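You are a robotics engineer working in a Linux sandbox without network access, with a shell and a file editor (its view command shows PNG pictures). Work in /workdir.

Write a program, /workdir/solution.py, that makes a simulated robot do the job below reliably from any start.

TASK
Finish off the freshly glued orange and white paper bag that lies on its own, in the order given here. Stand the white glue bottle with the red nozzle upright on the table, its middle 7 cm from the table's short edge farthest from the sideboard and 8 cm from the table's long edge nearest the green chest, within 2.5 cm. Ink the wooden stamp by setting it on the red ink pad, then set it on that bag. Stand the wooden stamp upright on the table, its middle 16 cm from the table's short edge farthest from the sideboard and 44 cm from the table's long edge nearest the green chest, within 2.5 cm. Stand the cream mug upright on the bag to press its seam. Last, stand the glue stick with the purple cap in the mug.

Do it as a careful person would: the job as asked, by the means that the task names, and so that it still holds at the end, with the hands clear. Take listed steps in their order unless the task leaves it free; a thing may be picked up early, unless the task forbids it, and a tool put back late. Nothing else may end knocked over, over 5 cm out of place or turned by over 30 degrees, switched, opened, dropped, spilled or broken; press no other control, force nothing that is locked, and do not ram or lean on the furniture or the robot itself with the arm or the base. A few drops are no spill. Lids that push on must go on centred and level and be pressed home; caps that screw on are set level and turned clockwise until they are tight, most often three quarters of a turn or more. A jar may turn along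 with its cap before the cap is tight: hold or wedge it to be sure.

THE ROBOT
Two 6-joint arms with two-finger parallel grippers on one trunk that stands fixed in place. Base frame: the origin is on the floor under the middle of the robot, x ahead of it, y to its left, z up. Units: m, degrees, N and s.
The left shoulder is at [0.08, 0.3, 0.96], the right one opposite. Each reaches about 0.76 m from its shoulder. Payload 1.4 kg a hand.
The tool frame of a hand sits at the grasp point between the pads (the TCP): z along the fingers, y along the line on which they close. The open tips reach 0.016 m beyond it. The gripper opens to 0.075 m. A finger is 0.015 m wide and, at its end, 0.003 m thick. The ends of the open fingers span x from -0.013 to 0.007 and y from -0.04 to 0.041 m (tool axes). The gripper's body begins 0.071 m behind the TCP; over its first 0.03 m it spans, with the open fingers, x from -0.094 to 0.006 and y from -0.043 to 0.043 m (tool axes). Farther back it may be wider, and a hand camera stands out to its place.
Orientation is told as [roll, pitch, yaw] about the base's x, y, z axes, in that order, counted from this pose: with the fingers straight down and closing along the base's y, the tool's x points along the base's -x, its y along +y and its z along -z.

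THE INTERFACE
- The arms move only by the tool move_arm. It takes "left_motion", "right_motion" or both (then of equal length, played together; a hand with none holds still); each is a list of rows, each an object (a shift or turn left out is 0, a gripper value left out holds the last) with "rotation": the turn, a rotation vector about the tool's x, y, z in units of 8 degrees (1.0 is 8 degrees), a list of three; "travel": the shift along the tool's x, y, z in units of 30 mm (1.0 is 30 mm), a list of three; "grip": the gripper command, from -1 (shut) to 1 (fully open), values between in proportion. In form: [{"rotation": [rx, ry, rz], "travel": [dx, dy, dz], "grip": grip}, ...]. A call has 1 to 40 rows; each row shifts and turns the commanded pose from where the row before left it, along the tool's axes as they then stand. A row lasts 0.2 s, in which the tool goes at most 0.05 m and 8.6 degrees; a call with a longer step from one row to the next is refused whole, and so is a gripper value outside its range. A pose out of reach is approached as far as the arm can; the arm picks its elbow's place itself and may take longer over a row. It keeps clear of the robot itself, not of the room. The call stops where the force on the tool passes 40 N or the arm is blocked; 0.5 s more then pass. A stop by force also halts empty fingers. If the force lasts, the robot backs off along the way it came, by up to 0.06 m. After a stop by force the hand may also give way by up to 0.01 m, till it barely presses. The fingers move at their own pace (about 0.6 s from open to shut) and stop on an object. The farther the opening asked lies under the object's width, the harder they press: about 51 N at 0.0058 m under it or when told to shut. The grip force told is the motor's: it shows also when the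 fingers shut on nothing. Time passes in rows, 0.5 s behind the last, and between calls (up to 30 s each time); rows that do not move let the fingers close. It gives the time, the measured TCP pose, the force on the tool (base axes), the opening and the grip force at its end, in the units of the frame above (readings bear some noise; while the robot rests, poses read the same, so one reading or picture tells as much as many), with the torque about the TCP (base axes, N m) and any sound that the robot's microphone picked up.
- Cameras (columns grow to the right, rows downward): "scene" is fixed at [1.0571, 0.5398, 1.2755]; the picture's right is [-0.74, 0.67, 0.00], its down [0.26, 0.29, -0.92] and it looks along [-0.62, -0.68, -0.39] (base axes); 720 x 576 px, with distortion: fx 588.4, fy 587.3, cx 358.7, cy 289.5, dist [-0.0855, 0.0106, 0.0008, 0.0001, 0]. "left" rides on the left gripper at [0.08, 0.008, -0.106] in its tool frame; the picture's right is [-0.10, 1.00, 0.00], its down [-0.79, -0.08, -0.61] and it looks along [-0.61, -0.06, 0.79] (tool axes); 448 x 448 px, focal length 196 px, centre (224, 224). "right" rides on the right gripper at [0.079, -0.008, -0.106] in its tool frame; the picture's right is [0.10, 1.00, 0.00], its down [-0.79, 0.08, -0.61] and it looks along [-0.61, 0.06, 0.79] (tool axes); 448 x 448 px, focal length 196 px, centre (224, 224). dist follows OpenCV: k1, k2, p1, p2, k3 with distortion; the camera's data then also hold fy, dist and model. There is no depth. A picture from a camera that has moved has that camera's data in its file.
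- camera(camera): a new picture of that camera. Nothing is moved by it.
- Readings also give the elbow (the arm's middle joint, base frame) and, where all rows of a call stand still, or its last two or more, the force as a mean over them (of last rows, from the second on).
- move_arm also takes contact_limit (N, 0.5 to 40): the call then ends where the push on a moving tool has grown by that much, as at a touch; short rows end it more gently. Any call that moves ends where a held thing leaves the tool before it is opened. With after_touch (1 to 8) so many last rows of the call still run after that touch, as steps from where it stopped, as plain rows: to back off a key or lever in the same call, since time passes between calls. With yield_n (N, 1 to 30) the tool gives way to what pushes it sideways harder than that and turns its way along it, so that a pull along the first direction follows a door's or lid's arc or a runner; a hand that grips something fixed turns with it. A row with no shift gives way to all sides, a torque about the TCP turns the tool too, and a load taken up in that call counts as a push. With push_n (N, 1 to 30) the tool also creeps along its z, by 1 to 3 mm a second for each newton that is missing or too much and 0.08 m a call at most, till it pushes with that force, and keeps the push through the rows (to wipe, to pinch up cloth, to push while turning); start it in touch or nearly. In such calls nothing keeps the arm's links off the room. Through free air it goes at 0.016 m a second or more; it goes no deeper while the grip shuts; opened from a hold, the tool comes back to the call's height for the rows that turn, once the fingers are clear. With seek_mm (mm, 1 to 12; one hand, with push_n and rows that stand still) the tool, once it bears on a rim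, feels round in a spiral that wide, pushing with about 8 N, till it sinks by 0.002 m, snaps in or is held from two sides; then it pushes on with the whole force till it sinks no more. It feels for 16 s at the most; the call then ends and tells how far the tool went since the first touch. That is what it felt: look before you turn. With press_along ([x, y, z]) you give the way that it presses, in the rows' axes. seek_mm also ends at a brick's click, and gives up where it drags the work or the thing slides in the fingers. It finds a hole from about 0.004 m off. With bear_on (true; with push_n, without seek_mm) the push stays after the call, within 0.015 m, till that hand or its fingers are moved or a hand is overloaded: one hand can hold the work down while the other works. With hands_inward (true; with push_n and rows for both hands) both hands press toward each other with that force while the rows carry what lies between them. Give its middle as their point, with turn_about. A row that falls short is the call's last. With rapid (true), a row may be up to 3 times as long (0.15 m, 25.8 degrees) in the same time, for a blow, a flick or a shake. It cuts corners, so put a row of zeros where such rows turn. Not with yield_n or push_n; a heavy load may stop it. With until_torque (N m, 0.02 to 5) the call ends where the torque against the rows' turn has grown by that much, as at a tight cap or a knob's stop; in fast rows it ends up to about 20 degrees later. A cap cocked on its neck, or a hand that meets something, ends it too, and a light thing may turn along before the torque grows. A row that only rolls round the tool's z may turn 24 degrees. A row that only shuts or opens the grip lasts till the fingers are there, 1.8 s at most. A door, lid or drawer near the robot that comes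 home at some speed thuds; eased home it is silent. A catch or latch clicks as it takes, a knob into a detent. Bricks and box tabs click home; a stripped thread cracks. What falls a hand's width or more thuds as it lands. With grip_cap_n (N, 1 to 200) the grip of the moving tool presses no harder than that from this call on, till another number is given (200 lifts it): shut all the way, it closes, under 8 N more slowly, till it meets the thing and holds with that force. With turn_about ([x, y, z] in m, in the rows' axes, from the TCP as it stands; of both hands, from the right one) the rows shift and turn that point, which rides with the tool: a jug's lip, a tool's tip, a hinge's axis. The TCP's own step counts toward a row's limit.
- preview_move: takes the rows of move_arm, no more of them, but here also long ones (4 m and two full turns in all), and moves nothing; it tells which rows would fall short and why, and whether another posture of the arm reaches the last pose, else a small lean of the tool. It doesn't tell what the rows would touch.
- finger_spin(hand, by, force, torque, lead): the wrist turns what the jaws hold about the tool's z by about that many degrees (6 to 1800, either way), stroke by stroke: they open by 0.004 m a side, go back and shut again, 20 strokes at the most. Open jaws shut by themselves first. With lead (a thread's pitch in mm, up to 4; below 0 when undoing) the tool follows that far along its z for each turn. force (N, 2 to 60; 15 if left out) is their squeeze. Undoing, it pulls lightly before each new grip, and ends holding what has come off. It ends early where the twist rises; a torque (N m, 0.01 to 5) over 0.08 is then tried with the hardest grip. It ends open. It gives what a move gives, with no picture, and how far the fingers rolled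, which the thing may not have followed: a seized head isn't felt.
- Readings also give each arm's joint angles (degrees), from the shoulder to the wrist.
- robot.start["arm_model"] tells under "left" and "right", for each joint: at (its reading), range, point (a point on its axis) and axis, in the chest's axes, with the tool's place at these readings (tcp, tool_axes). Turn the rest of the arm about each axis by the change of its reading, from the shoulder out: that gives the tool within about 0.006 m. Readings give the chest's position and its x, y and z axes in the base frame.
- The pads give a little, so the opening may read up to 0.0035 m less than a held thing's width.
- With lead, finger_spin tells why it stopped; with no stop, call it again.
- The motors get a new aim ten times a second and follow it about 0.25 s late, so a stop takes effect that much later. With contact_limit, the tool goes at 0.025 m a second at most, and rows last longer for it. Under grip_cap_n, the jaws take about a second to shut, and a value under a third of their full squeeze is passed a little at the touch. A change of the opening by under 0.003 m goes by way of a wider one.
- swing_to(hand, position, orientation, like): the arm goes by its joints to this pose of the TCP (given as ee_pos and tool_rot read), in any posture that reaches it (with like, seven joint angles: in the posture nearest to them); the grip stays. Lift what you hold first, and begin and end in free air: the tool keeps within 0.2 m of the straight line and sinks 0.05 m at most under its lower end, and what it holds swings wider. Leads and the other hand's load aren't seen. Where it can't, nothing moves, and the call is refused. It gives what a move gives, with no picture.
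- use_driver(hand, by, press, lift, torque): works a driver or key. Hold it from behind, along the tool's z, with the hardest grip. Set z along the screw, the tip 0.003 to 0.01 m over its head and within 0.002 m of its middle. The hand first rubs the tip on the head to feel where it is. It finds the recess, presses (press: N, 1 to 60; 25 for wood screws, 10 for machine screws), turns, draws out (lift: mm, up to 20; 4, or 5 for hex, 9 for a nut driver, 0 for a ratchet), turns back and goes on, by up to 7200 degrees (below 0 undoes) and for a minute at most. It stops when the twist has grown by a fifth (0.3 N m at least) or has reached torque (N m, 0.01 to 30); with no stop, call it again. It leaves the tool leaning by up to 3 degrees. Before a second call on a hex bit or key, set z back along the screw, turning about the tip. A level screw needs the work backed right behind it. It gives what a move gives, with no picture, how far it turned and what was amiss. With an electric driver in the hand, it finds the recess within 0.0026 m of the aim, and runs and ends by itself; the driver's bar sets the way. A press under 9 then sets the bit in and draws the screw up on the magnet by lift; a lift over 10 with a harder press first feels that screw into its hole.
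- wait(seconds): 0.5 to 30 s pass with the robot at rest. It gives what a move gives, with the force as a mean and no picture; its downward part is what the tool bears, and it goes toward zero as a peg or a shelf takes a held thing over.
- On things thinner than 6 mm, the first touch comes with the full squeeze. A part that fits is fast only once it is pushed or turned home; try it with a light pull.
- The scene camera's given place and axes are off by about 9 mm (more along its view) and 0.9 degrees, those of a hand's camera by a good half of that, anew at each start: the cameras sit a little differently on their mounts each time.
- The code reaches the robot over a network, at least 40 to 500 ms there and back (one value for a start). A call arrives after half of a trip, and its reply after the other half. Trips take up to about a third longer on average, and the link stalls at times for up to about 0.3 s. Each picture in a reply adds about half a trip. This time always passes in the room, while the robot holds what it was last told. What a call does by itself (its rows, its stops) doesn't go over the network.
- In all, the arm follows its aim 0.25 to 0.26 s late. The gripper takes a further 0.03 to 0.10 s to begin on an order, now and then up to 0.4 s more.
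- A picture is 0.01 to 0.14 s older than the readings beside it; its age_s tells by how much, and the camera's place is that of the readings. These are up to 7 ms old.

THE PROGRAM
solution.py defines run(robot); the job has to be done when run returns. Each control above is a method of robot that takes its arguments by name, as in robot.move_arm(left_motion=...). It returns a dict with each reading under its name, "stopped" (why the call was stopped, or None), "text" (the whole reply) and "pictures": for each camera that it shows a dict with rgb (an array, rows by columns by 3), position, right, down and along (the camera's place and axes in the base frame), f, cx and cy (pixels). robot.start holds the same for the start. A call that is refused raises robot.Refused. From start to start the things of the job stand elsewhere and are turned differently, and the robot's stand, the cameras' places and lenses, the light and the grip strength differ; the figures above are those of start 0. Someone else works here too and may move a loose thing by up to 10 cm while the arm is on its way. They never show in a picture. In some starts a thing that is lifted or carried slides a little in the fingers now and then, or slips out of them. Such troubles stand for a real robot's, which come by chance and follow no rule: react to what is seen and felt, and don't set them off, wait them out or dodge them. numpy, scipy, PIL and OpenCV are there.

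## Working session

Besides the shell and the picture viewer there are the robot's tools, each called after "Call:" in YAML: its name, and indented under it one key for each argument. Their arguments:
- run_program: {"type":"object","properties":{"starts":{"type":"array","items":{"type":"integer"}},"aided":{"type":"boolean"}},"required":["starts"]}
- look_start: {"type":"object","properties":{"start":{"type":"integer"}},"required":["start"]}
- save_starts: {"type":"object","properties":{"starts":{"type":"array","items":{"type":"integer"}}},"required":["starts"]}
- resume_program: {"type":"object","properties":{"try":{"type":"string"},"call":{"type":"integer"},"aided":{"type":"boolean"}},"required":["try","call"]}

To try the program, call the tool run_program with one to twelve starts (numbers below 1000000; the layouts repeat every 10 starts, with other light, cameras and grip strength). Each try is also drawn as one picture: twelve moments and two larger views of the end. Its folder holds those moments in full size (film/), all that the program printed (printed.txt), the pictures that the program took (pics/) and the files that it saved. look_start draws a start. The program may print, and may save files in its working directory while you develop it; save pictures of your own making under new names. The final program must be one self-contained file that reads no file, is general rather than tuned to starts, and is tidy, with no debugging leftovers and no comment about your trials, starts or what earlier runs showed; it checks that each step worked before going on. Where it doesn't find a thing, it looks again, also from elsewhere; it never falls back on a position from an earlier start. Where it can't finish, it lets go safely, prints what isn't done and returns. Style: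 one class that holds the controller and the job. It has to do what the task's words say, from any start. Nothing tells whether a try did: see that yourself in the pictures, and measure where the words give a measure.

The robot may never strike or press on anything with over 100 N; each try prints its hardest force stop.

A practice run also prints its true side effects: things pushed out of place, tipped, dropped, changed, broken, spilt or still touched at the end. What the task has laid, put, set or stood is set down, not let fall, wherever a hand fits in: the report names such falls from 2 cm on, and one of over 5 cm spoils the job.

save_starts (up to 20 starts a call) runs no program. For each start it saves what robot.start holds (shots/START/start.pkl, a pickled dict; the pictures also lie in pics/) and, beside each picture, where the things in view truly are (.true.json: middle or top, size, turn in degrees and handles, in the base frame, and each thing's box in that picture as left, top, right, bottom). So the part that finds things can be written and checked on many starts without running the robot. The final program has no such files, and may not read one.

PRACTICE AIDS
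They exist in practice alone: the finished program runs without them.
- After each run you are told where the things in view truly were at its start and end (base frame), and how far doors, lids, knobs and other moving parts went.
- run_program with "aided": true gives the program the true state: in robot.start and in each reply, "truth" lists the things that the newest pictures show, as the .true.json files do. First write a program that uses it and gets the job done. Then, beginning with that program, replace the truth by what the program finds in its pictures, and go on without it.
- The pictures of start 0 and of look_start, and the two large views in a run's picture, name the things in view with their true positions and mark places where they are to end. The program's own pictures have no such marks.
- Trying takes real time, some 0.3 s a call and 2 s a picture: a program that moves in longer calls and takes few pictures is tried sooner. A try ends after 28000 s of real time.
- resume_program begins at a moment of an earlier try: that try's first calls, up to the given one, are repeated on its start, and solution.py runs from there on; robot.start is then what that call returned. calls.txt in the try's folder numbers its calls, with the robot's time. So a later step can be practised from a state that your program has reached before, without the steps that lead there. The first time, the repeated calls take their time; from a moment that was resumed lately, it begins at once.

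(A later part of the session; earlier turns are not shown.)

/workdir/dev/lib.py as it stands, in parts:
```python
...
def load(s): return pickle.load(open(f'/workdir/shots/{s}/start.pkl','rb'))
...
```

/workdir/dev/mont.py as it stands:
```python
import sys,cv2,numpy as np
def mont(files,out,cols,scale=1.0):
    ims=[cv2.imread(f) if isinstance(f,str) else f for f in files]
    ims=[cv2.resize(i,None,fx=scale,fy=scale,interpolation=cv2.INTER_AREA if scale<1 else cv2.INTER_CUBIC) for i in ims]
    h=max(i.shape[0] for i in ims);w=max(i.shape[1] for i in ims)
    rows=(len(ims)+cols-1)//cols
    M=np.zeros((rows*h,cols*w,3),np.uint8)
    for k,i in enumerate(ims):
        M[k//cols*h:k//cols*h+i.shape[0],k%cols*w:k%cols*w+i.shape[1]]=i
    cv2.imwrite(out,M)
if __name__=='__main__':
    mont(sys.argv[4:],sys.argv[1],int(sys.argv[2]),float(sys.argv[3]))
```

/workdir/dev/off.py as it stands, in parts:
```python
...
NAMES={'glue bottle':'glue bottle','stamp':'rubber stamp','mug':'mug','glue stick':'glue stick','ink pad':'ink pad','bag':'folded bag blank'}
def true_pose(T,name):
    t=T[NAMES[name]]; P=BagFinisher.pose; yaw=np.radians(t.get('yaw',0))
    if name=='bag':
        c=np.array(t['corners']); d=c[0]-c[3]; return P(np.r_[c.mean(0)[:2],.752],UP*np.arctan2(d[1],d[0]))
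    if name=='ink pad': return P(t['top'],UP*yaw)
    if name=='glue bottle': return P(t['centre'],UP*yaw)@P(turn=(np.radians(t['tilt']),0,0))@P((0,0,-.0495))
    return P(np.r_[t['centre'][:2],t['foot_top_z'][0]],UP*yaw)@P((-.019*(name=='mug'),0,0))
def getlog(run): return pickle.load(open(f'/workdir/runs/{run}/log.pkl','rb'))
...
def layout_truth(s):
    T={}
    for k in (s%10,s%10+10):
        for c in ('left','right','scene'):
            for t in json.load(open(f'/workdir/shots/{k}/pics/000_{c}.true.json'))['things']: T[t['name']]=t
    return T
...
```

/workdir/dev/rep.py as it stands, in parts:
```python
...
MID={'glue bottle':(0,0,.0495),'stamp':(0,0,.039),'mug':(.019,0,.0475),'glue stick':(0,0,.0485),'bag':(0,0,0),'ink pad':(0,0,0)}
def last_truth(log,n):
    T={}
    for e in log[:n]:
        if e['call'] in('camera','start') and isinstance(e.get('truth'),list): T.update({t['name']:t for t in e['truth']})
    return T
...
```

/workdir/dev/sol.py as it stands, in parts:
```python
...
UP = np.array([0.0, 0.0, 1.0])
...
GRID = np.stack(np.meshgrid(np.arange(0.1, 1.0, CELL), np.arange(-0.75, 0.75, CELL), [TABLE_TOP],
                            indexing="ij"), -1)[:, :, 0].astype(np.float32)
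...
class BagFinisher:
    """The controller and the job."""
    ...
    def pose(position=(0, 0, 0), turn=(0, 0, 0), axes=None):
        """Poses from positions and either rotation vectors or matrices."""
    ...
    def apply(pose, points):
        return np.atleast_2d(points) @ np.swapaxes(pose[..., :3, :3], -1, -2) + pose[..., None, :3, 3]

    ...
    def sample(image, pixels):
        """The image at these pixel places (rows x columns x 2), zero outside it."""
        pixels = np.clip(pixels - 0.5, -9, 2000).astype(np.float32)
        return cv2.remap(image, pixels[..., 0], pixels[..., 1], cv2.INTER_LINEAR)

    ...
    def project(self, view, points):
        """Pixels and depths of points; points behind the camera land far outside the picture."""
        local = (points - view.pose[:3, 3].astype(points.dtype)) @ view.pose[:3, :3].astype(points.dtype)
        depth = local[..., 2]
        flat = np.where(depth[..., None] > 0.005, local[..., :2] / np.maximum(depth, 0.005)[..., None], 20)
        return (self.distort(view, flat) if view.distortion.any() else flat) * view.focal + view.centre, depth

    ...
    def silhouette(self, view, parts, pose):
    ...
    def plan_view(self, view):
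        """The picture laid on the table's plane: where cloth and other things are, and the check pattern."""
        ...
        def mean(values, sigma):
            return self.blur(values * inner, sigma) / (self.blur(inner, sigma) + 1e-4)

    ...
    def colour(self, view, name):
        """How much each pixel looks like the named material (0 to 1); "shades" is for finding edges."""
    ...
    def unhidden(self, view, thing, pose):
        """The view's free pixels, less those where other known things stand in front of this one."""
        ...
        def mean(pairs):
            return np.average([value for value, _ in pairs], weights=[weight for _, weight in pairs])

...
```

```bash
cd /workdir/dev && cat p5.py
```

```text
    # ------------------------------------------------------------------ moving

    def send(self, arm, rows, **options):
        """Plays the rows; False if they were stopped or the load is gone."""
        loaded = arm.load
        for first in range(0, len(rows), 40):
            self.reading.update(self.robot.move_arm(**{arm.hand + "_motion": rows[first:first + 40]}, **options))
            stopped = self.reading["stopped"]
            if stopped:
                arm.command = self.read_pose(arm.hand)
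            if loaded:
                self.feel_load(arm, afresh=stopped)
            if stopped or arm.load is not loaded:
                return False
        return True

    def feel_load(self, arm, afresh=False):
        """Keeps the load's pose with the hand, and notes it as missing once the fingers have shut on nothing."""
        if afresh:
            self.reading.update(self.robot.wait(seconds=0.5))
        thing = arm.load
        thing.pose = self.tool(arm) @ np.linalg.inv(arm.grasp)
        if self.opening(arm) < max(0.0012, arm.hold.width - 0.02):
            thing.held, thing.missing, arm.load = False, True, None

    @staticmethod
    def row(arm, command):
        step, arm.command = np.linalg.inv(arm.command) @ command, command
        return {"travel": (step[:3, 3] / 0.03).tolist(),
                "rotation": (Rotation.from_matrix(step[:3, :3]).as_rotvec(degrees=True) / 8).tolist()}

    def steer(self, arm, commands, pace):
        """Leads the arm's aim through these poses, by up to pace a row."""
        rows, last = [], None
        legs = [self.line(start, end, pace / 3, 0.04) for start, end in zip([arm.command, *commands], commands)]
        for command in np.concatenate(legs):
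            change = self.difference(command, arm.command)
            if np.linalg.norm(change[:3]) > pace or np.linalg.norm(change[3:]) > 0.13:
                rows.append(self.row(arm, last))
            last = command
        return self.send(arm, rows + [self.row(arm, last)])

    def joint_state(self, arm):
        """The joints' angles as read, how far their aim leads them, and how far friction holds them back."""
        read = self.read_pose(arm.hand)
        angles, aims = self.solve(arm, np.array([read, arm.command]))[0]
        return angles, aims - angles, self.friction(arm, read)

    @staticmethod
    def friction(arm, pose):
        return FRICTION + STRETCH_FRICTION * np.linalg.norm(pose[:2, 3] - arm.base[:2])

    def follow(self, arm, path, pace, boost=1):
        """Moves the true tool along the path, with each joint's aim ahead by what friction and the load take."""
        angles, lead, friction = self.joint_state(arm)
        droop = lead - np.clip(lead, -friction, friction) if arm.load else 0
        aims = []
        for pose in path:
            step = self.solve(arm, self.as_read(arm, pose))[0] - angles
            short = boost * np.sign(step) * self.friction(arm, pose) + droop - lead
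            lead = lead + short * (1 - np.exp(-np.abs(step) / np.where(short * step > 0, 0.004, 0.15)))
            angles = angles + step
            aims.append(np.clip(angles + lead, arm.limits[:, 0] + 0.005, arm.limits[:, 1] - 0.005))
        return self.steer(arm, self.chain(arm, np.array(aims))[2], pace)

    def move_to(self, arm, pose, tolerance, pace=0.015):
        """Moves the tool straight to pose and corrects what the soft joints leave; False if it is held up."""
        before, boost = np.zeros(3), 1
        for _ in range(6):
            shift, turn = np.split(self.difference(pose, self.tool(arm)), 2)
            if np.linalg.norm(shift) < tolerance and np.linalg.norm(turn) < 12 * tolerance:
                break
            remaining, before = shift @ before / (before @ before + 1e-9), shift
            if remaining < -0.3:
                boost *= 0.4
            held_up = remaining > 0.85 and np.linalg.norm(shift) > 0.009
            if held_up or not self.follow(arm, self.line(self.tool(arm), pose), pace, boost):
                return False
        return True

    def withdraw(self, arm, shift):
        """Moves the tool straight by shift, or as much of it as the arm reaches."""
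        path = self.line(self.tool(arm), self.shifted(self.tool(arm), shift))
        reachable = np.cumprod(self.solve(arm, path)[1] > 0.01) > 0
        if reachable.any():
            self.move_to(arm, path[reachable][-1], 0.009, 0.02)

    def set_jaws(self, arm, opening, **options):
        self.send(arm, [{"grip": float(np.clip(2 * opening / FULL_OPENING - 1, -1, 1))}, {}], **options)

    def travel(self, arm, pose):
        """Takes the empty hand to pose by a free path, rising first if there is none."""
        for _ in range(2):
            path = self.route(arm, self.tool(arm), pose, self.opening(arm))
            if path is not None and self.follow(arm, path, 0.04):
                # A row that falls short shifts the robot's aim untold; a free arm cannot be far from its aim.
                angles, lead, friction = self.joint_state(arm)
                lead = np.where(np.abs(lead) > 3 * friction, np.sign(lead) * friction, lead)
                arm.command = self.chain(arm, angles + lead)[2]
                return True
            self.withdraw(arm, 0.05 * UP - 0.02 * self.tool(arm)[:3, 2])
        return False

    def park(self, *arms):
        for arm in arms:
            side = np.sign(arm.base[1])
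            pose = self.pose((0.26, 0.5 * side, 1.02), (0, 0, 0.7 * side)) @ self.pose(turn=(0, np.pi - 0.3, 0))
            if np.linalg.norm(self.tool(arm)[:3, 3] - pose[:3, 3]) > 0.04:
                self.travel(arm, pose)

    def other(self, arm):
        return self.arms[HANDS[1 - HANDS.index(arm.hand)]]

    # ------------------------------------------------------------------ looking

    def look_at(self, target, eye, arms):
        """A list with a picture of target from near eye, by the hand that gets there best; empty if none does."""
        options = [(*self.viewpoint(arm, np.array(target), np.array(eye)), arm) for arm in arms]
        pose, cost, arm = min(options, key=lambda option: option[1])
        if np.isinf(cost):
            return []
        self.park(self.other(arm))
        return [self.take_view(arm.hand)] if self.travel(arm, pose) else []

    def look_around(self, point, arms=None):
        """Like look_at, for a point on the table and from some new side."""
        target = np.r_[point[:2], TABLE_TOP + 0.02]
        offset = self.random.normal(size=3) * (0.04, 0.07, 0) + (-0.06 - 0.5 * max(point[0] - 0.5, 0), 0, 0.29)
        return self.look_at(target, target + offset, arms or self.arms.values())

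    def observe(self, arm):
        return [self.take_view(arm.hand), self.take_view("scene")]

    def find(self, thing, views=()):
        """Finds the thing in the views, or else by looking again: where it was, at the best guess, then anywhere."""
        last = None if thing.pose is None else self.apply(thing.pose, thing.middle)[0]
        point, looks = last, []
        for attempt in range(9):
            if attempt or not views:
                looks = looks[-1:] + self.look_around(point)
                views = looks + [self.take_view("scene")]
            near = last if attempt < 4 else None
            pose, quality = self.search(thing, views, near)
            if quality > thing.sure * (1 - 0.025 * attempt):
                thing.pose, thing.missing = pose, False
                return
            if pose is not None and attempt % 2 == 0:
                point = self.apply(pose, thing.middle)[0]
            elif near is not None:
                point = near
            else:
                point = self.random.choice(GRID[self.on_cloth & (np.linalg.norm(GRID[..., :2], axis=-1) < 0.75)])
        raise RuntimeError(f"I cannot find the {thing.name}")

    def find_missing(self):
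        for thing in self.things.values():
            if thing.missing:
                self.find(thing)

    def survey(self):
        """Looks over all that the arms reach, calibrates on the pictures and finds the things and the table."""
        self.scenes = [self.make_view("scene", self.robot.start["pictures"]["scene"])]
        views = [self.make_view(hand, self.robot.start["pictures"][hand]) for hand in HANDS]
        for _ in range(3):
            for arm in self.uncalibrated():
                side = np.array([1, np.sign(arm.base[1]), 1])
                for target, eye in SURVEY:
                    views += self.look_at(side * (*target, TABLE_TOP), side * eye, [arm])
            self.park(*self.arms.values())
            scene = self.take_view("scene")
            self.calibrate(views)
            if not self.uncalibrated():
                break
        else:
            raise RuntimeError("I cannot match the cameras' pictures")
        views.append(scene)
        self.map_cloth(views)
        for thing in self.things.values():
            self.find(thing, views)
        bag = self.things["bag"].pose[:3, 3]
        for _ in range(5):
            self.table = self.find_table(views, bag)
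            if self.table is not None:
                return self.map_clutter()
            views += self.look_around(bag + self.random.normal(size=3) * 0.12)
        raise RuntimeError("I cannot find the table's edges")

    def uncalibrated(self):
        return [arm for arm in self.arms.values() if sum(view.arm is arm for view in self.matched) < 2]

    def track(self, thing, views):
        """Updates a resting thing, or notes it as missing; False if the views do not show where it was."""
        pose, quality = self.fit_resting(thing, thing.pose, views)
        if quality is None:
            return False
        if quality < 1.1 * thing.sure:
            elsewhere, better = self.search(thing, views, self.apply(thing.pose, thing.middle)[0])
            if better > max(1.25 * quality, thing.sure):
                pose, quality = elsewhere, better
        thing.missing = quality < 0.7 * thing.sure
        if not thing.missing:
            thing.pose = pose
        return True

    def review(self, views):
        for thing in self.things.values():
            if not thing.held:
                self.track(thing, views)

    def inspect(self):
        """Takes the hands out of the way and makes sure of where everything is."""
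        self.park(*self.arms.values())
        views = [self.take_view("scene")]
        for thing in self.things.values():
            if not self.track(thing, views) and not thing.flat:
                thing.missing = True
        self.find_missing()

    def check_load(self, arm, views):
        """Measures how the thing sits between the fingers, in which it may have swung or slid."""
        thing, tool = arm.load, views[0].origin
        best, quality = None, 0
        for count, (swing, slide) in enumerate(LOAD_GUESSES):
            if count < 4 or quality < thing.sure:
                start = self.shifted(tool, -slide * UP) @ self.pose(turn=(0, swing, 0)) @ np.linalg.inv(arm.grasp)
                pose, agreement = self.fit(thing, start, views, [0.006] * 3 + [0.1] * 3, 0.012)
                if (agreement or 0) > 1.05 * quality:
                    best, quality = pose, agreement
        if quality > 0.7 * thing.sure:
            arm.grasp = np.linalg.inv(best) @ tool
        self.feel_load(arm, afresh=quality < thing.sure)

    # ------------------------------------------------------------------ picking and placing

    def still_fits(self, pick, planned):
        """Whether the thing is still about where the pick was planned for, and the way to it is still free."""
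        thing, arm = pick.thing, pick.arm
        target = thing.pose @ pick.grasp
        change, path = self.difference(target, planned), self.line(self.tool(arm), target)
        gaps = self.clearance(arm, path, pick.hold.opening, self.obstacles(thing.name), thing, thing.pose)
        return (not thing.missing and np.linalg.norm(change[:3]) < 0.012 and np.linalg.norm(change[3:]) < 0.2
                and np.isfinite(self.risk(arm, path, gaps + 0.003, 0.005)).all())

    def approach(self, pick):
        """Brings the open fingers round the thing, looking on the way; False if that fails."""
        thing, arm = pick.thing, pick.arm
        planned = thing.pose @ pick.grasp
        self.park(self.other(arm))
        self.set_jaws(arm, pick.hold.opening)
        if not self.travel(arm, self.shifted(planned, pick.shift)):
            return False
        self.review(self.observe(arm))
        for share, tolerance in ((0.4, 0.005), (0, 0.003)):
            target = self.shifted(thing.pose @ pick.grasp, share * pick.shift)
            if not (self.still_fits(pick, planned) and self.move_to(arm, target, tolerance)):
                break
            self.track(thing, [self.take_view(arm.hand)] if share else self.observe(arm))
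        else:
            if self.still_fits(pick, planned) and self.move_to(arm, thing.pose @ pick.grasp, 0.003):
                return True
        gone = (planned[:3, 3] + pick.shift - self.tool(arm)[:3, 3]) @ pick.shift / STANDOFF ** 2
        self.withdraw(arm, max(gone, 0) * pick.shift)
        return False

    def pick_up(self, pick):
        """Picks the thing up as planned; False if it has moved or did not come along."""
        thing, arm, hold = pick.thing, pick.arm, pick.hold
        if not self.approach(pick):
            return False
        self.set_jaws(arm, 0, grip_cap_n=hold.force)
        arm.load, arm.hold, arm.grasp, thing.held = thing, hold, np.linalg.inv(thing.pose) @ self.tool(arm), True
        self.feel_load(arm)
        if not arm.load:
            self.set_jaws(arm, hold.opening)
            self.withdraw(arm, pick.shift)
            return False
        self.withdraw(arm, LIFT * UP)
        if arm.load:
            self.check_load(arm, self.observe(arm))
        if not arm.load:
            self.clear_hand(arm)
        return arm.load is not None

    def clear_hand(self, arm):
        """Takes the hand up and away from a thing that has slipped out of it."""
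        self.withdraw(arm, 0.06 * UP - 0.04 * self.tool(arm)[:3, 2])
        self.set_jaws(arm, FULL_OPENING)

    def line_up(self, arm, aim, placing, height):
        """Holds the load at height over its place and looks; False if the placing no longer fits."""
        grasp, point = arm.grasp, aim().point
        if not self.move_to(arm, self.shifted(placing.pose @ grasp, height * UP), 0.005):
            return False
        views = self.observe(arm)
        self.check_load(arm, views)
        self.review(views)
        goal = aim()
        placing.pose = self.shifted(placing.pose, goal.point - point)
        return (arm.load and len(goal.poses) and np.linalg.norm(goal.point - point) < 0.012
                and np.linalg.norm(self.difference(arm.grasp, grasp)[3:]) < 0.15)

    def carry(self, arm, aim):
        """Brings the load to just over the goal that aim() gives; the placing, or None if it cannot."""
        thing = arm.load
        for _ in range(5):
            goal, start = aim(), self.tool(arm)
            paths = ((placing, self.carry_route(thing, arm, arm.grasp, start, placing.pose, goal))
                     for placing in self.placings(thing, arm, arm.hold, arm.grasp, thing.pose, goal)[:8])
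            placing, path = next((pair for pair in paths if pair[1] is not None), (None, None))
            if path is None:
                return None
            if self.follow(arm, path, 0.025) and all(self.line_up(arm, aim, placing, height) for height in goal.looks):
                return placing
            if arm.load:
                self.withdraw(arm, max(goal.hover + placing.pose[2, 3] - thing.pose[2, 3], 0) * UP)
            if not arm.load:
                break
        return None

    def set_down(self, arm, placing):
        """Lowers the load until it bears on its place, lets go and takes the hand away; False if it is lost."""
        thing = arm.load
        self.move_to(arm, self.shifted(placing.pose @ arm.grasp, 0.005 * UP), 0.003, 0.01)
        for push, aimed in enumerate(thing.pose[2, 3] - 0.006 * np.arange(6)):
            height = thing.pose[2, 3]
            if not arm.load or height - aimed > 0.005 + 1.5 * max(height - placing.pose[2, 3], 0):
                break
            self.follow(arm, [self.shifted(self.tool(arm), -0.006 * UP)], 0.005, 0.5 ** push)
        if not arm.load:
            return False
        thing.held, arm.load = False, None
        thing.pose = self.shifted(placing.pose, (thing.pose - placing.pose)[:3, 3] * (1, 1, 0))
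        self.set_jaws(arm, arm.hold.width + placing.release)
        self.withdraw(arm, placing.shift)
        return True

    def put_aside(self, arm):
        """Sets a load that cannot go to its goal on free cloth, or else straight down; False if it is lost."""
        thing = arm.load
        for rest, spot in itertools.product(range(len(thing.rests)), self.free_spots(thing)):
            placing = self.carry(arm, partial(self.make_goal, thing, spot, rest=rest))
            if placing or not arm.load:
                return bool(placing) and self.set_down(arm, placing)
        return self.put_straight_down(arm)

    def put_straight_down(self, arm):
        thing = arm.load
        below = self.shifted(thing.pose, (TABLE_TOP - self.apply(thing.pose, thing.surface)[:, 2].min()) * UP)
        return self.set_down(arm, Record(pose=below, shift=STANDOFF * UP, release=0.03))

    def deliver(self, arm, aim):
        """Empties the hand and looks at the result; True if the load was set on the goal that aim() gives."""
        placing = self.carry(arm, aim)
        delivered = bool(placing) and self.set_down(arm, placing)
        if not delivered and not (arm.load and self.put_aside(arm)):
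            self.clear_hand(arm)
        self.review(self.observe(arm))
        return delivered

    # ------------------------------------------------------------------ the job

    def on_the_table(self, thing, place):
        return self.make_goal(thing, self.apply(self.table, np.array([*place, 0]))[0])

    def on_the_pad(self, stamp):
        pad = self.things["ink pad"].pose
        askew = np.radians(np.arange(-50, 51, 10))
        turns = np.arctan2(pad[1, 0], pad[0, 0]) + np.r_[askew, askew + np.pi]
        return self.make_goal(stamp, pad[:3, 3], turns, 2.5 * np.r_[askew, askew] ** 2, "ink pad")

    def on_the_bag(self, thing):
        return self.make_goal(thing, self.things["bag"].pose[:3, 3], support="bag")

    def in_the_mug(self, stick):
        floor = self.things["mug"].pose[:3, 3] + MUG_FLOOR * UP
        return self.make_goal(stick, floor, support="mug", looks=(0.11, 0.025), release=0.014)

    def list_steps(self):
        """The job's steps in their order; tolerance is how far from its goal the thing may be left."""
        def step(text, name, tolerance, aim, *details):
            thing = self.things[name]
            return Record(text=text, thing=thing, tolerance=tolerance, aim=partial(aim, thing, *details),
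                          done=False, tries=0)

        return [step("stand the glue bottle at its place", "glue bottle", 0.011, self.on_the_table, BOTTLE_PLACE),
                step("ink the stamp", "stamp", 0.013, self.on_the_pad),
                step("stamp the bag", "stamp", 0.018, self.on_the_bag),
                step("stand the stamp at its place", "stamp", 0.011, self.on_the_table, STAMP_PLACE),
                step("stand the mug on the bag", "mug", 0.012, self.on_the_bag),
                step("stand the glue stick in the mug", "glue stick", 0.025, self.in_the_mug)]

    @staticmethod
    def holds(step, margin=0):
        """Whether the step's thing stands upright at its goal."""
        pose = step.thing.pose
        return pose[2, 2] > 0.965 and np.linalg.norm(pose[:2, 3] - step.aim().point[:2]) < step.tolerance + margin

    def attempt(self, step):
        """One pick and place toward the step; True if it is then seen to have set the thing on its goal."""
        pick, delivered = self.plan_next(step.thing, step.aim), False
        if not pick:
            step.thing.missing = True  # a fresh look at it may show a way
        elif not self.pick_up(pick):
            self.failed_grasps.append(pick.tool)
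        else:
            delivered = self.deliver(pick.arm, pick.aside or step.aim) and not pick.aside
        self.find_missing()
        return delivered and self.holds(step)

    def revise(self, steps):
        """Takes up again each step whose result is still needed but no longer holds."""
        bottle, inking, stamping, stamp, mug, stick = steps
        for step in (bottle, stamp, mug, stick) + (inking,) * (not stamping.done):
            step.done = step.done and self.holds(step, 0.006)
        stick.done = stick.done and mug.done
        for step in (bottle, stamp, mug, stick):
            step.thing.placed = step.done

    def work(self, steps):
        """Attempts the first open step until a last look finds them all done."""
        while step := next((step for step in steps if not step.done), None):
            step.tries += 1
            if step.tries > MOST_TRIES:
                raise RuntimeError(f"I cannot get the {step.thing.name} to its place")
            step.done = self.attempt(step)
            if all(step.done for step in steps):
                self.inspect()
            self.revise(steps)

    def leave(self):
        """Sets down whatever is still held and takes both hands out of the way."""
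        for arm in self.arms.values():
            if arm.load:
                self.put_straight_down(arm)
        self.park(*self.arms.values())

    def run(self):
        steps = self.list_steps()
        try:
            self.survey()
            self.work(steps)
        except (RuntimeError, ValueError, cv2.error, self.robot.Refused) as trouble:
            print(f"Giving up: {trouble}.")
            print(f"Not done: {'; '.join(step.text for step in steps if not step.done) or 'the last check'}.")
            for arm in self.arms.values():
                arm.command = self.read_pose(arm.hand)
        self.leave()


def run(robot):
    BagFinisher(robot).run()
```

```bash
cd /workdir/dev && cat logtail.py rep.py off.py build.sh
```

```text
# ---- development logging (not part of the final program)
import pickle as _pickle, traceback as _traceback, time as _time
_run = run
class _Logged:
    def __init__(s, robot):
        s._r = robot; s.Refused = robot.Refused; s.log = []; s.notes = []
        s.start = {k: v for k, v in robot.start.items() if k != 'truth'}
        s._keep('start', {}, robot.start)
    def _keep(s, name, kw, r):
        d = {k: v for k, v in r.items() if k not in ('pictures', 'text')}
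        d['pictures'] = {c: dict(p) for c, p in (r.get('pictures') or {}).items()}
        d['call'] = name; d['args'] = kw; d['text'] = ' | '.join(l for l in r.get('text', '').split('\n') if l[:5] not in ('left_', 'right', 'chest', 'truth', 'left ') and l[:2] != 't:')[:300]
        s.log.append(d)
    def __getattr__(s, name):
        def f(**kw):
            r = getattr(s._r, name)(**kw); s._keep(name, kw, r)
            return {k: v for k, v in r.items() if k != 'truth'}
        return f
def run(robot):
    R = _Logged(robot); t0 = _time.time()
    try:
        _run(R)
    except Exception:
        print(_traceback.format_exc()[-1200:])
    _pickle.dump(R.log, open('log.pkl', 'wb'))
    print('calls', len(R.log), 'real', round(_time.time() - t0))
def _wrap(name):
    f = getattr(BagFinisher, name)
    def g(self, *a, **k):
        t0 = _time.time(); n0 = len(self.robot.log); r = f(self, *a, **k)
        info = {'n0': n0, 'n': len(self.robot.log), 'name': name, 'time': _time.time() - t0,
                'poses': {n: None if t.pose is None else t.pose.copy() for n, t in self.things.items()},
                'missing': [n for n, t in self.things.items() if t.missing],
                'tools': {h: self.tool(x) for h, x in self.arms.items()}, 'table': self.table,
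                'grasps': {h: x.grasp if x.load else None for h, x in self.arms.items()},
                'thing': next((x.name for x in a if hasattr(x, 'surface')), None) or next((x.load.name for x in self.arms.values() if x.load), None)}
        if name == 'plan_next': info['r'] = r and dict(thing=r.thing.name, hand=r.arm.hand, cost=r.cost, grasp=r.grasp, shift=r.shift, place=r.placing.pose, aside=r.aside is not None)
        elif name == 'take_view': info['r'] = dict(cam=a[0], pose=r.pose.copy(), origin=r.origin.copy(), matched=any(v is r for v in self.matched), free=np.packbits(r.free > 0))
        elif name == 'carry': info['r'] = r and r.pose
        elif name == 'move_to': info['r'] = (r, self.difference(a[1], self.tool(a[0])))
        elif name == 'attempt': info['r'] = (a[0].text, r); info['thing'] = a[0].thing.name; _pickle.dump(self.robot.log, open('log.pkl', 'wb'))
        elif name == 'revise': info['r'] = [s.done for s in a[0]]
        elif name in ('line_up', 'still_fits'): info['r'] = bool(r)
        else: info['r'] = r
        if name != 'fit' or a[0].name != 'fingers': self.robot.log[0].setdefault('notes', []).append(info)
        return r
    setattr(BagFinisher, name, g)
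for _n in ('survey plan_next take_view fit search track review check_load pick_up carry set_down move_to attempt find travel revise line_up still_fits put_aside inspect approach').split():
    _wrap(_n)
from off import *
import os,glob
def mm(v): return str((np.asarray(v)*1000).round().astype(int)).replace('  ',' ')
CORNER={0:(.29,-.31,0),1:(.459,-.049,45),2:(.24,-.26,0),3:(.24,-.36,0),4:(.29,-.36,0),5:(.24,-.26,0),6:(.24,-.31,0),7:(.24,-.31,0),9:(.24,-.31,0),8:(.19,-.31,0)}
MID={'glue bottle':(0,0,.0495),'stamp':(0,0,.039),'mug':(.019,0,.0475),'glue stick':(0,0,.0485),'bag':(0,0,0),'ink pad':(0,0,0)}
def last_truth(log,n):
    T={}
    for e in log[:n]:
        if e['call'] in('camera','start') and isinstance(e.get('truth'),list): T.update({t['name']:t for t in e['truth']})
    return T
def err(log,n,th):
    t=last_truth(log,n['n']).get(NAMES[th]); P=n['poses'][th]
    if not t or P is None: return ''
    return f" | err{mm(BagFinisher.apply(P,np.array(MID[th]))[0]-(t.get('centre') or t['top']))} tilt {np.degrees(np.arccos(min(P[2,2],1))):.0f}/{t.get('tilt')} foot{t.get('foot_top_z',[0])[0]}"
def off_goal(log,n,run,text):
    T=last_truth(log,n); C=CORNER[int(run.split('start')[1].split('_')[0])%10]; TT=BagFinisher.pose((C[0],C[1],.75),UP*np.radians(C[2]))
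    def c(nm):
        t=T[NAMES[nm]]; p=np.array((t.get('centre') or t['top'])[:2])
        return p-.019*np.array([np.cos(np.radians(t['yaw'])),np.sin(np.radians(t['yaw']))]) if nm=='mug' else p
    try:
        th,g={'stand the glue b':('glue bottle',BOTTLE_PLACE),'ink the stamp':('stamp','ink pad'),'stamp the bag':('stamp','bag'),'stand the stamp ':('stamp',STAMP_PLACE),'stand the mug on':('mug','bag'),'stand the glue s':('glue stick','mug')}[text[:16]]
        g=c(g) if isinstance(g,str) else BagFinisher.apply(TT,np.array([*g,0]))[0,:2]
        return f"{mm(c(th)-g)}t{T[NAMES[th]]['tilt']}"
    except KeyError: return '?'
def report(run,verbose=1,lo=0,hi=10**6):
    log=getlog(run); notes=log[0].get('notes',[]); ev=[]
    for i,e in enumerate(log):
        if e['call']=='move_arm':
            h='left' if 'left_motion' in e['args'] else 'right'; rows=e['args'][h+'_motion']
            if e['stopped']: ev.append((i+1,0,f"STOP {h} {e['stopped'][:75]} F{e[h+'_force']}"))
            elif 'grip' in rows[0] and verbose>1: ev.append((i+1,0,f"grip {h[0]} w{e[h+'_grip_width']*1000:.1f} f{e[h+'_finger_force']} F{e[h+'_force']}"))
            if e['text'].strip() and not e['stopped']: ev.append((i+1,0,'TEXT '+e['text'][:150]))
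    T={}
    for i,e in enumerate(log):
        if e['call']=='camera' and isinstance(e.get('truth'),list):
            held={n['thing'] for n in notes if n['name'] in('check_load','set_down','carry') and n['n0']-12<=i<=n['n']+8}
            for t in e['truth']:
                p=np.array(t.get('centre') or t.get('top') or [0,0,0]); k=t['name']
                if sum(x['name']==k for x in e['truth'])>1 or 'centre' not in t and k!='ink pad' or k in('glue cap','glue nozzle','drink sachet','printed sheet','plain sheet','pressed-flat bag blank'): continue
                if k in T and np.linalg.norm(p-T[k])>.008 and k not in [NAMES[x] for x in held if x]: ev.append((i+1,0,f'TRUE MOVE {k} {mm(p-T[k])} tilt {t.get("tilt")}'))
                T[k]=p
    fits=[]; before=None
    for n in notes:
        nm,r=n['name'],n['r']; s=None; Q=lambda k=9:str([round(float(q or 0),2) for t,q in fits][:k]).replace(' ','').replace('0.','.')
        if nm=='fit': fits.append((n['thing'],r[1])); continue
        if nm=='plan_next':
            if not r: s='PLAN NONE'
            else:
                z=(n['poses'][r['thing']]@r['grasp'])[:3,2]; z2=(r['place']@r['grasp'])[:3,2]
                if verbose or r['aside']: s=f"PLAN {r['thing']} {r['hand']} c{r['cost']:.1f} lean{np.degrees(np.arccos(-z[2])):.0f}>{np.degrees(np.arccos(-z2[2])):.0f}{' ASIDE' if r['aside'] else ''} t{n['time']:.0f}"
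        elif nm in('pick_up','set_down','travel','line_up','still_fits') and not r: s=f'{nm} FALSE'
        elif nm=='put_aside': s='put_aside'
        elif nm=='carry' and r is None: s='carry NONE'
        elif nm=='find' and (n['n']>22): s=f"find {n['thing']} looks{n['n']-n['n0']}"+err(log,n,n['thing'])
        elif nm=='search' and n['n']>22 and (verbose>1 or n['poses'][n['thing']] is None or r[0] is not None and r[1]>.55 and np.linalg.norm((r[0]-n['poses'][n['thing']])[:3,3])>.012): s=f"  search {n['thing']} {r[1]:.2f} was {Q(1)} d{mm((r[0]-n['poses'][n['thing']])[:3,3]) if r[0] is not None and n['poses'][n['thing']] is not None else ''}"
        elif nm=='track' and n['thing'] in n['missing'] and r: s=f"MISSING {n['thing']} {Q(1)}"
        elif nm=='track' and verbose>2: s=f"  track {n['thing']} {Q(1)}"+err(log,n,n['thing'])
        elif nm=='check_load' and verbose:
            h=[h for h in HANDS if n['grasps'][h] is not None]
            if not h: s='load LOST'
            else:
                h=h[0]; G=n['grasps'][h]
                s=f"load q{max(q or 0 for t,q in fits):.2f} G{mm(G[:3,3])} lean{np.degrees(np.arccos(-G[2,2])):.0f} roll{np.degrees(np.arcsin(G[2,1])):.0f} w{[e for e in log[:n['n']] if e['call']=='move_arm'][-1][h+'_grip_width']*1000:.1f}"+err(log,n,n['thing'])
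        elif nm=='move_to' and (verbose>1 or not r[0]): s=f"move {r[0]} x{n['n']-n['n0']} {mm(r[1][:3])} {np.degrees(r[1][3:])}"
        elif nm=='take_view' and verbose>1 and r['cam']!='scene' and n['n']>25 and not r['matched']: s='unmatched'
        elif nm=='attempt': s=f"== {r[0][-24:]} {r[1]} off{off_goal(log,n['n'],run,r[0])}"+(err(log,n,n['thing']) if verbose else '')
        elif nm=='revise':
            if before and any(a and not b for a,b in zip(before,r)): s=f'REVISED {r}'
            before=r
        if nm in('track','check_load','find','review','take_view'): fits=[]
        if s: ev.append((n['n'],1,s))
    short=[]
    for i,_,s in sorted(ev,key=lambda e:e[:2]):
        if lo<=i<=hi:
            if not verbose and s.startswith('==') and ' True ' in s: short.append(s.split('off')[-1]); continue
            if short: print('  ok',*short); short=[]
            print(i-1,s)
    if short: print('  ok',*short)
    print('  ',open(f'/workdir/runs/{run}/printed.txt').read()[-900:].strip() if os.path.exists(f'/workdir/runs/{run}/printed.txt') else 'running')
def pics(run,idx,out='/workdir/dev/a.png',cols=4,k=1):
    log=getlog(run); notes=log[0]['notes']; B=BagFinisher(Record(start=log[0])); ims=[]
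    for i in idx:
        n=[n for n in notes if n['name']=='take_view' and n['n']==i+1][0]; cam=n['r']['cam']
        later=[m for m in notes if m['n']>=i+1 and m['name'] in('check_load','track','review','find')]; m=[x for x in later if x['n']==later[0]['n']][-1] if later else n
        v=B.make_view(cam,log[i]['pictures'][cam]); v.pose=n['r']['pose']; v.rgb=np.uint8(255*(v.rgb/255.)**.75)
        im=draw(B,v,[(B.things[t],p) for t,p in m['poses'].items()],k if cam!='scene' else k*1.3)
        if cam=='scene':
            h=max(HANDS,key=lambda h:-m['tools'][h][2,3]); c=B.project(v,m['tools'][h][:3,3][None])[0][0]*k*1.3; S=int(448*k)
            x,y=int(np.clip(c[0]-S/2,0,im.shape[1]-S)),int(np.clip(c[1]-S/2,0,im.shape[0]-S)); im=im[y:y+S,x:x+S].copy()
        cv2.putText(im,str(i),(4,18),0,.6,(0,255,255),2); ims.append(im)
    mont(ims,out,cols)
def cams(run): return [(i,e['args']['camera'][0]) for i,e in enumerate(getlog(run)) if e['call']=='camera']
if __name__=='__main__':
    a=sys.argv
    if a[1]=='pics':
        idx=[i for i,c in cams(a[2]) if int(a[3])<=i<=int(a[4]) and (len(a)<6 or (c=='s')==(a[5]=='s'))][:12]; pics(a[2],idx,k=.85)
    elif a[1]=='all':
        for d in sorted(glob.glob(f'/workdir/runs/{a[2]}_*/log.pkl')): print('#####',d.split('/')[-2]); report(d.split('/')[-2],0)
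    else: report(a[1],*[int(x) for x in a[2:]])
import sys,time; sys.path.insert(0,'/workdir/dev')
from lib import load,truth,table,pickle,np,cv2,json
from mont import mont
from sol import *
np.set_printoptions(precision=1,suppress=True,linewidth=200)
def draw(B,view,items,k=1.5):
    im=cv2.resize(view.rgb[...,::-1],None,fx=k,fy=k,interpolation=cv2.INTER_CUBIC)
    for thing,pose in items:
        if pose is None: continue
        for _,px,_,_ in B.outline(view,thing,pose,np.ones_like(view.free)):
            for p in px: cv2.circle(im,np.int32((p*k-.5)*4).tolist(),3,(0,255,0),-1,shift=2)
    return im
def from_log(run,idx):
    log=pickle.load(open(f'/workdir/runs/{run}/log.pkl','rb'))
    B=BagFinisher(Record(start=log[0])); B.scenes=[B.make_view('scene',log[0]['pictures']['scene'])]
    V=[B.make_view(h,log[0]['pictures'][h]) for h in HANDS]
    for i in idx:
        B.reading=log[i]; V.append(B.make_view(log[i]['tag'],log[i]['pictures'][log[i]['tag']]))
    return B,V,log
NAMES={'glue bottle':'glue bottle','stamp':'rubber stamp','mug':'mug','glue stick':'glue stick','ink pad':'ink pad','bag':'folded bag blank'}
def true_pose(T,name):
    t=T[NAMES[name]]; P=BagFinisher.pose; yaw=np.radians(t.get('yaw',0))
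    if name=='bag':
        c=np.array(t['corners']); d=c[0]-c[3]; return P(np.r_[c.mean(0)[:2],.752],UP*np.arctan2(d[1],d[0]))
    if name=='ink pad': return P(t['top'],UP*yaw)
    if name=='glue bottle': return P(t['centre'],UP*yaw)@P(turn=(np.radians(t['tilt']),0,0))@P((0,0,-.0495))
    return P(np.r_[t['centre'][:2],t['foot_top_z'][0]],UP*yaw)@P((-.019*(name=='mug'),0,0))
def getlog(run): return pickle.load(open(f'/workdir/runs/{run}/log.pkl','rb'))
def survey_views(run,n=10):
    log=getlog(run); st=log[0]
    B=BagFinisher(Record(start=st)); B.scenes=[B.make_view('scene',st['pictures']['scene'])]
    V=[B.make_view(h,st['pictures'][h]) for h in HANDS]
    for e in log[1:]:
        if e['call']!='camera': B.reading.update({k:v for k,v in e.items() if k!='pictures'}); continue
        c=e['args']['camera']; v=B.make_view(c,e['pictures'][c])
        if c=='scene': B.scenes.append(v); break
        V.append(v)
    return B,V,log
def layout_truth(s):
    T={}
    for k in (s%10,s%10+10):
        for c in ('left','right','scene'):
            for t in json.load(open(f'/workdir/shots/{k}/pics/000_{c}.true.json'))['things']: T[t['name']]=t
    return T
RUNS=[0,1,2,3,4,5,8,9,11,16]
#!/bin/bash
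cd /workdir/dev; cat p0.py p1.py p2.py p3.py $(ls p4.py p5.py 2>/dev/null) > sol.py
if [ "$1" = log ]; then cat sol.py logtail.py > ../solution.py; elif [ "$1" = final ]; then cp sol.py ../solution.py; fi
```

```bash
cd /workdir && export OMP_NUM_THREADS=1 OPENBLAS_NUM_THREADS=1 && ls runs && du -sh runs/00[67]* && df -h /workdir | tail -1 && timeout 200 python dev/rep.py 007_start104 1 150 260 | cut -c1-170
```

```text
002_start1
003_start7
004_start16
004_start7
005_start0
005_start1
005_start11
005_start16
005_start2
005_start3
005_start4
005_start5
005_start8
005_start9
006_start7
007_start100
007_start102
007_start104
007_start108
157M	runs/006_start7
132M	runs/007_start100
166M	runs/007_start102
144M	runs/007_start104
128M	runs/007_start108
/dev/vda        252G  3.0G   79G   4% /
153 move False x2 [ 3 1 10] [ 0.2 -0.8  0.1]
153 line_up FALSE
158 move False x2 [ 4 -1 16] [-0.  -1.1 -0.2]
158 line_up FALSE
163 load q0.81 G[-6 1 62] lean49 roll0 w30.1 | err[ -1 -17  0] tilt 1/2 foot0.77
163 MISSING mug [.4]
163 MISSING ink pad [.33]
173 TRUE MOVE rubber stamp [ 2 -2 -21] tilt 0
174 MISSING glue stick [.0]
174 MISSING ink pad [.4]
177 find glue stick looks3 | err[-12 -17  0] tilt 0/0 foot0.75
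191 find ink pad looks14 | err[ 1 -16  0] tilt 0/None foot0
191 == d the stamp at its place True off[0 0]t0 | err[ -3 -16  0] tilt 0/0 foot0.75
191 PLAN mug right c3.5 lean48>48 t2
211 load q0.91 G[ 4 36 80] lean45 roll-1 w8.8 | err[ -4 -18  1] tilt 2/1 foot0.776
212 STOP right stopped in row 13 (right hand): the held thing left the tool; the commanded F[-3.6, -0.2, -0.4]
213 carry NONE
217 MISSING mug [.15]
   Giving up: I cannot find the mug.
Not done: stand the mug on the bag; stand the glue stick in the mug.
calls 248 real 1280
```

```bash
cd /workdir && export OMP_NUM_THREADS=1 OPENBLAS_NUM_THREADS=1 && timeout 200 python dev/rep.py pics 007_start104 205 240
```

```text
(no output)
```

View /workdir/dev/a.png

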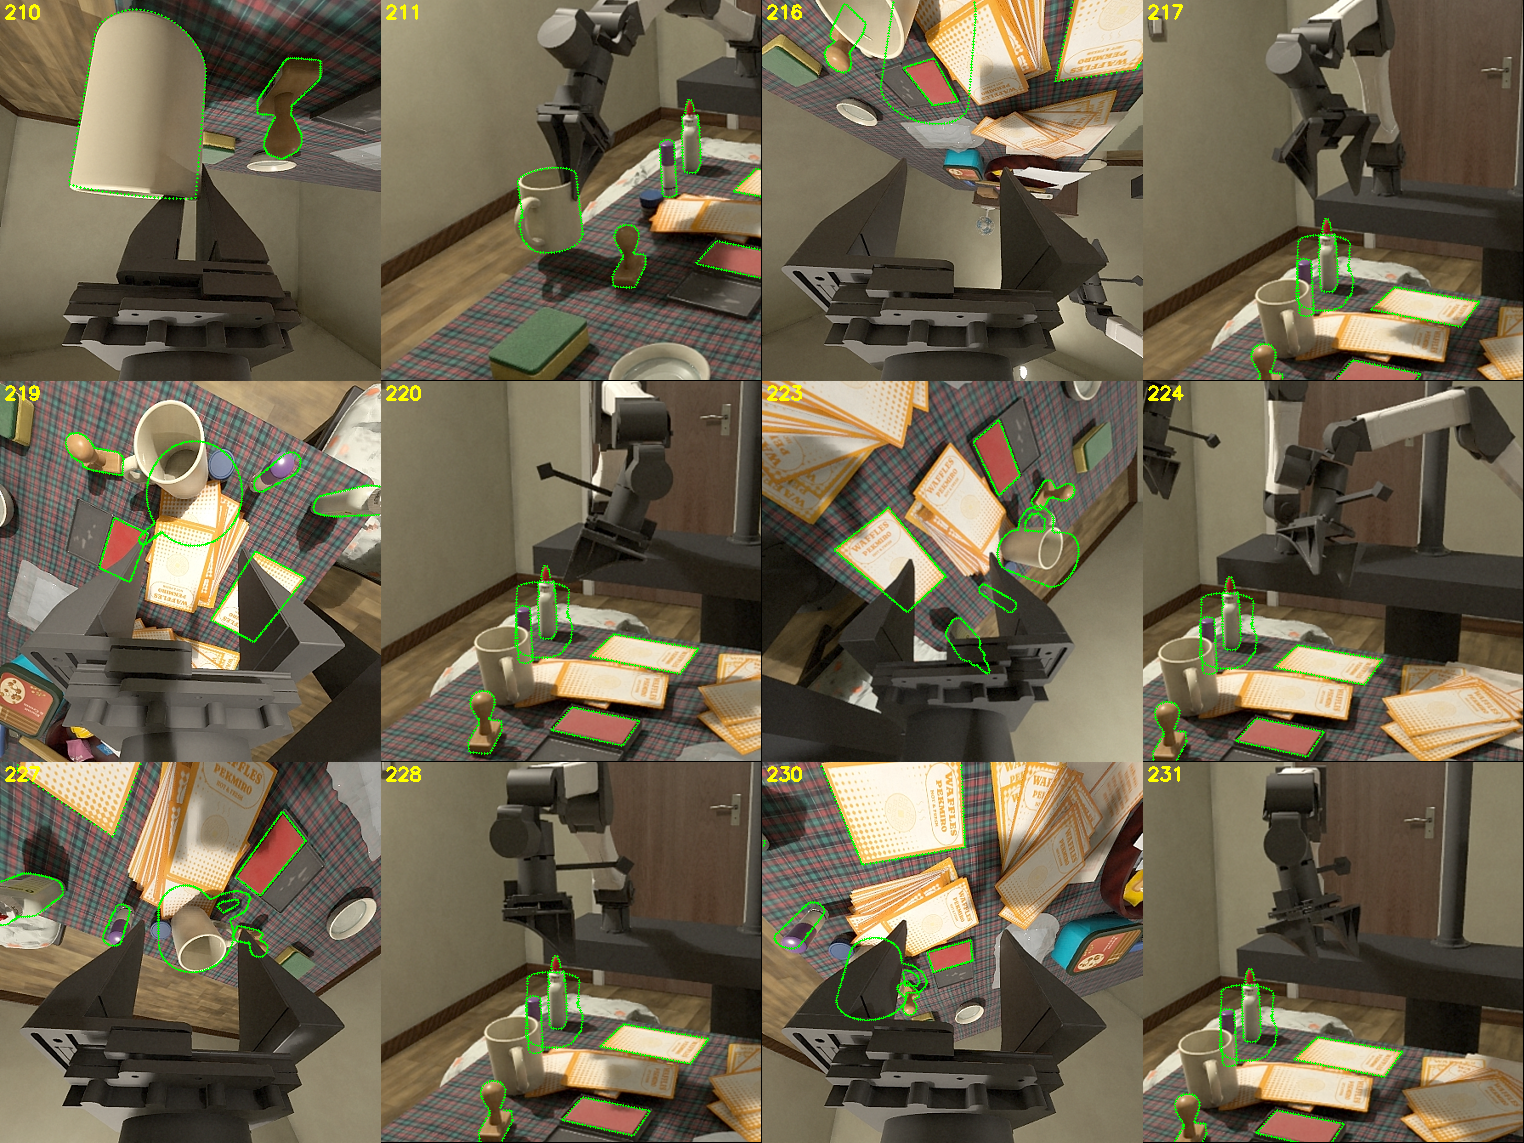

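```bash
cd /workdir && export OMP_NUM_THREADS=1 OPENBLAS_NUM_THREADS=1 && for r in 006_start7 007_start100 007_start102 007_start104 007_start108; do echo $r; timeout 200 python dev/rep.py $r 0 | grep -E "TRUE MOVE|STOP" | cut -c1-110; done; python - <<'E'
import pickle
log=pickle.load(open('/workdir/runs/007_start104/log.pkl','rb'))
e=log[216]; print(e['call'], [t for t in e['truth'] if t['name'] in('mug','ink pad','folded bag blank','rubber stamp')])
print({t['name'] for e in log if isinstance(e.get('truth'),list) for t in e['truth']})
E
```

```text
006_start7
007_start100
007_start102
007_start104
105 TRUE MOVE rubber stamp [ 1 -1 -20] tilt 0
173 TRUE MOVE rubber stamp [ 2 -2 -21] tilt 0
212 STOP right stopped in row 13 (right hand): the held thing left the tool; the commanded F[-3.6, -0.2, -0.4]
007_start108
camera [{'name': 'rubber stamp', 'centre': [0.73, -0.2, 0.789], 'size': [0.062, 0.032, 0.078], 'yaw': 16.0, 'tilt': 0, 'foot_top_z': [0.75, 0.828], 'handles': [[0.73, -0.2, 0.811]]}, {'name': 'ink pad', 'top': [0.653, -0.072, 0.764], 'size': [0.096, 0.058], 'yaw': -90.0}, {'name': 'folded bag blank', 'centre': [0.378, -0.097, 0.751], 'corners': [[0.437, -0.015, 0.75], [0.334, -0.012, 0.75], [0.329, -0.175, 0.75], [0.432, -0.178, 0.75]], 'top_z': 0.752, 'own_corners': [[0.348, -0.012, 0.751], [0.345, -0.161, 0.751], [0.329, -0.175, 0.751], [0.334, -0.012, 0.751]], 'lies_open': 0.49}, {'name': 'mug', 'centre': [0.619, -0.229, 0.8], 'size': [0.116, 0.078, 0.095], 'yaw': 38.0, 'tilt': 7, 'foot_top_z': [0.745, 0.854], 'handles': [[0.662, -0.197, 0.804]]}]
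{'clear plastic bag', 'top bag of the finished pile', 'second bag of the finished pile', 'glue stick', 'wooden bowl', 'glue cap', 'mug', 'pressed-flat bag blank', 'pressed-flat waffle bag', 'ink pad', 'plain sheet', 'jar lid', 'cracker pack', 'balm jar', 'top blank of the fanned pile', 'folded bag blank', 'wafer pack', 'plain paper slip', 'glue nozzle', 'drink sachet', 'glue bottle', 'printed sheet', 'sponge', 'rubber stamp'}Traceback (most recent call last):
  File "/workdir/dev/rep.py", line 99, in <module>
    else: report(a[1],*[int(x) for x in a[2:]])
          ~~~~~~^^^^^^^^^^^^^^^^^^^^^^^^^^^^^^^
  File "/workdir/dev/rep.py", line 56, in report
    elif nm=='track' and n['thing'] in n['missing'] and r: s=f"MISSING {n['thing']} {Q(1)}"
                                       ~^^^^^^^^^^^
KeyError: 'missing'
```

```bash
cd /workdir/dev && cat > ds.py <<'E'
"""Offline data set: views of logged runs with true poses brought into the run's estimated frame."""
from off import *
from rep import last_truth, MID, mm
import glob
def tp(T,name):
    t=T.get(NAMES[name])
    if t is None: return None
    return true_pose(T,name)
class Run:
    def __init__(s,run):
        s.name=run; s.log=log=getlog(run); s.notes=notes=log[0]['notes']; s.B=B=BagFinisher(Record(start=log[0]))
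        s.n0=[n for n in notes if n['name']=='survey'][0]; T=last_truth(log,s.n0['n']); s.layout=layout_truth(int(run.split('start')[1].split('_')[0]))
        a=[];b=[]
        for k,P in s.n0['poses'].items():
            t=T.get(NAMES[k])
            if t: a.append((t.get('centre') or t['top'])[:2]); b.append(B.apply(P,np.array(MID[k]))[0,:2])
        a,b=np.array(a),np.array(b); ok=np.linalg.norm(b-a-np.median(b-a,0),axis=1)<.015; a,b=a[ok],b[ok]; A,Bb=a-a.mean(0),b-b.mean(0)
        th=np.arctan2((A[:,0]*Bb[:,1]-A[:,1]*Bb[:,0]).sum(),(A*Bb).sum()); G=B.pose(turn=th*UP); G[:2,3]=b.mean(0)-G[:2,:2]@a.mean(0); s.G=G
        s.vn={n['n']-1:n for n in notes if n['name']=='take_view'}
        s.idx=[i for i in s.vn if i>=s.n0['n']]
        B.on_cloth=(B.apply(np.linalg.inv(s.n0['table']),GRID)[...,:2]>-.04).all(-1)&(B.apply(np.linalg.inv(s.n0['table']),GRID)[...,0]<.85); B.table=s.n0['table']
    def view(s,i):
        n=s.vn[i]; r=n['r']; p=s.log[i]['pictures'][r['cam']]; rgb=np.asarray(p['rgb'])
        v=Record(arm=s.B.arms.get(r['cam']),cam=r['cam'],rgb=rgb,colours={},focal=np.array([p['f'],p.get('fy',p['f'])]),centre=np.array([p['cx'],p['cy']]),distortion=np.array(p.get('dist',np.zeros(5))),pose=r['pose'],origin=r['origin'],i=i,matched=r['matched'])
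        v.free=np.unpackbits(r['free'])[:rgb.shape[0]*rgb.shape[1]].reshape(rgb.shape[:2]).astype(np.float32); v.bare=np.uint8(v.free); return v
    def truth(s,i):
        """name -> (pose in the estimated frame or None if askew, truth entry)"""
        T={**s.layout,**last_truth(s.log,i+1)}; out={}
        for k in NAMES:
            t=T[NAMES[k]]; ok=k in('bag','ink pad') or t['tilt']<2 or (k=='glue bottle' and t['tilt']>86 and t['centre'][2]<.77)
            P=s.G@true_pose(T,k)
            out[k]=(P if ok else None,t)
        return out
    def held(s,i):
        n=s.vn[i]; return n['thing'] if any(g is not None for g in n['grasps'].values()) else None
def all_runs(pat='00[6-9]_*'): return [d.split('/')[-2] for d in sorted(glob.glob(f'/workdir/runs/{pat}/log.pkl'))]
E
cat > t10.py <<'E'
from ds import *
np.set_printoptions(precision=2,suppress=True,linewidth=200)
for run in all_runs():
    R=Run(run); B=R.B; acc={}
    for i in R.idx:
        v=R.view(i); T=R.truth(i); h=R.held(i)
        for k,t in B.things.items(): t.pose=T[k][0] if T[k][0] is not None else R.vn[i]['poses'][k]
        sh=B.colour(v,'shades')/(1,2,2)
        pl=B.plan_view(v); px=B.project(v,GRID[pl.inner>0][::5])[0]
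        if len(px)>200:
            c=B.sample(np.float32(v.rgb),px[None])[0].mean(0); l=np.log(c+6); acc.setdefault((v.cam,'cloth'),[]).append(np.array([[l.max(),l[0]-l[1],l[1]-l[2]]]*30))
        for k,t in B.things.items():
            if T[k][0] is None or k==h or k=='bag': continue
            free=B.unhidden(v,t,t.pose)
            for col in {p.colour for p in t.parts}:
                m=cv2.erode(B.silhouette(v,[p for p in t.parts if p.colour==col],t.pose),np.ones((5,5)))*free*(1-B.silhouette(v,[p for p in t.parts if p.colour!=col],t.pose))>0
                if m.sum()>30: x=sh[m]; acc.setdefault((v.cam,col),[]).append(x[np.random.randint(len(x),size=100)])
    print(run)
    for cam in('scene','left','right'):
        print(' ',cam[0],' | '.join(f"{col[:4]} "+' '.join(f"{a:.2f}:{b:.2f}".replace('0.','.') if col!='cloth' else f"{(a+b)/2:.2f}" for a,b in np.percentile(np.concatenate(acc[cam,col])[:,1:],[15,85],axis=0).T) for col in('cloth','cream','white','pale','wood','ink') if (cam,col) in acc))
E
export OMP_NUM_THREADS=1 OPENBLAS_NUM_THREADS=1; timeout 550 python t10.py
```

```text
Traceback (most recent call last):
  File "/workdir/dev/t10.py", line 6, in <module>
    v=R.view(i); T=R.truth(i); h=R.held(i)
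                   ~~~~~~~^^^
  File "/workdir/dev/ds.py", line 31, in truth
    P=s.G@true_pose(T,k)
          ~~~~~~~~~^^^^^
  File "/workdir/dev/off.py", line 25, in true_pose
    if name=='ink pad': return P(t['top'],UP*yaw)
                                 ~^^^^^^^
KeyError: 'top'
```

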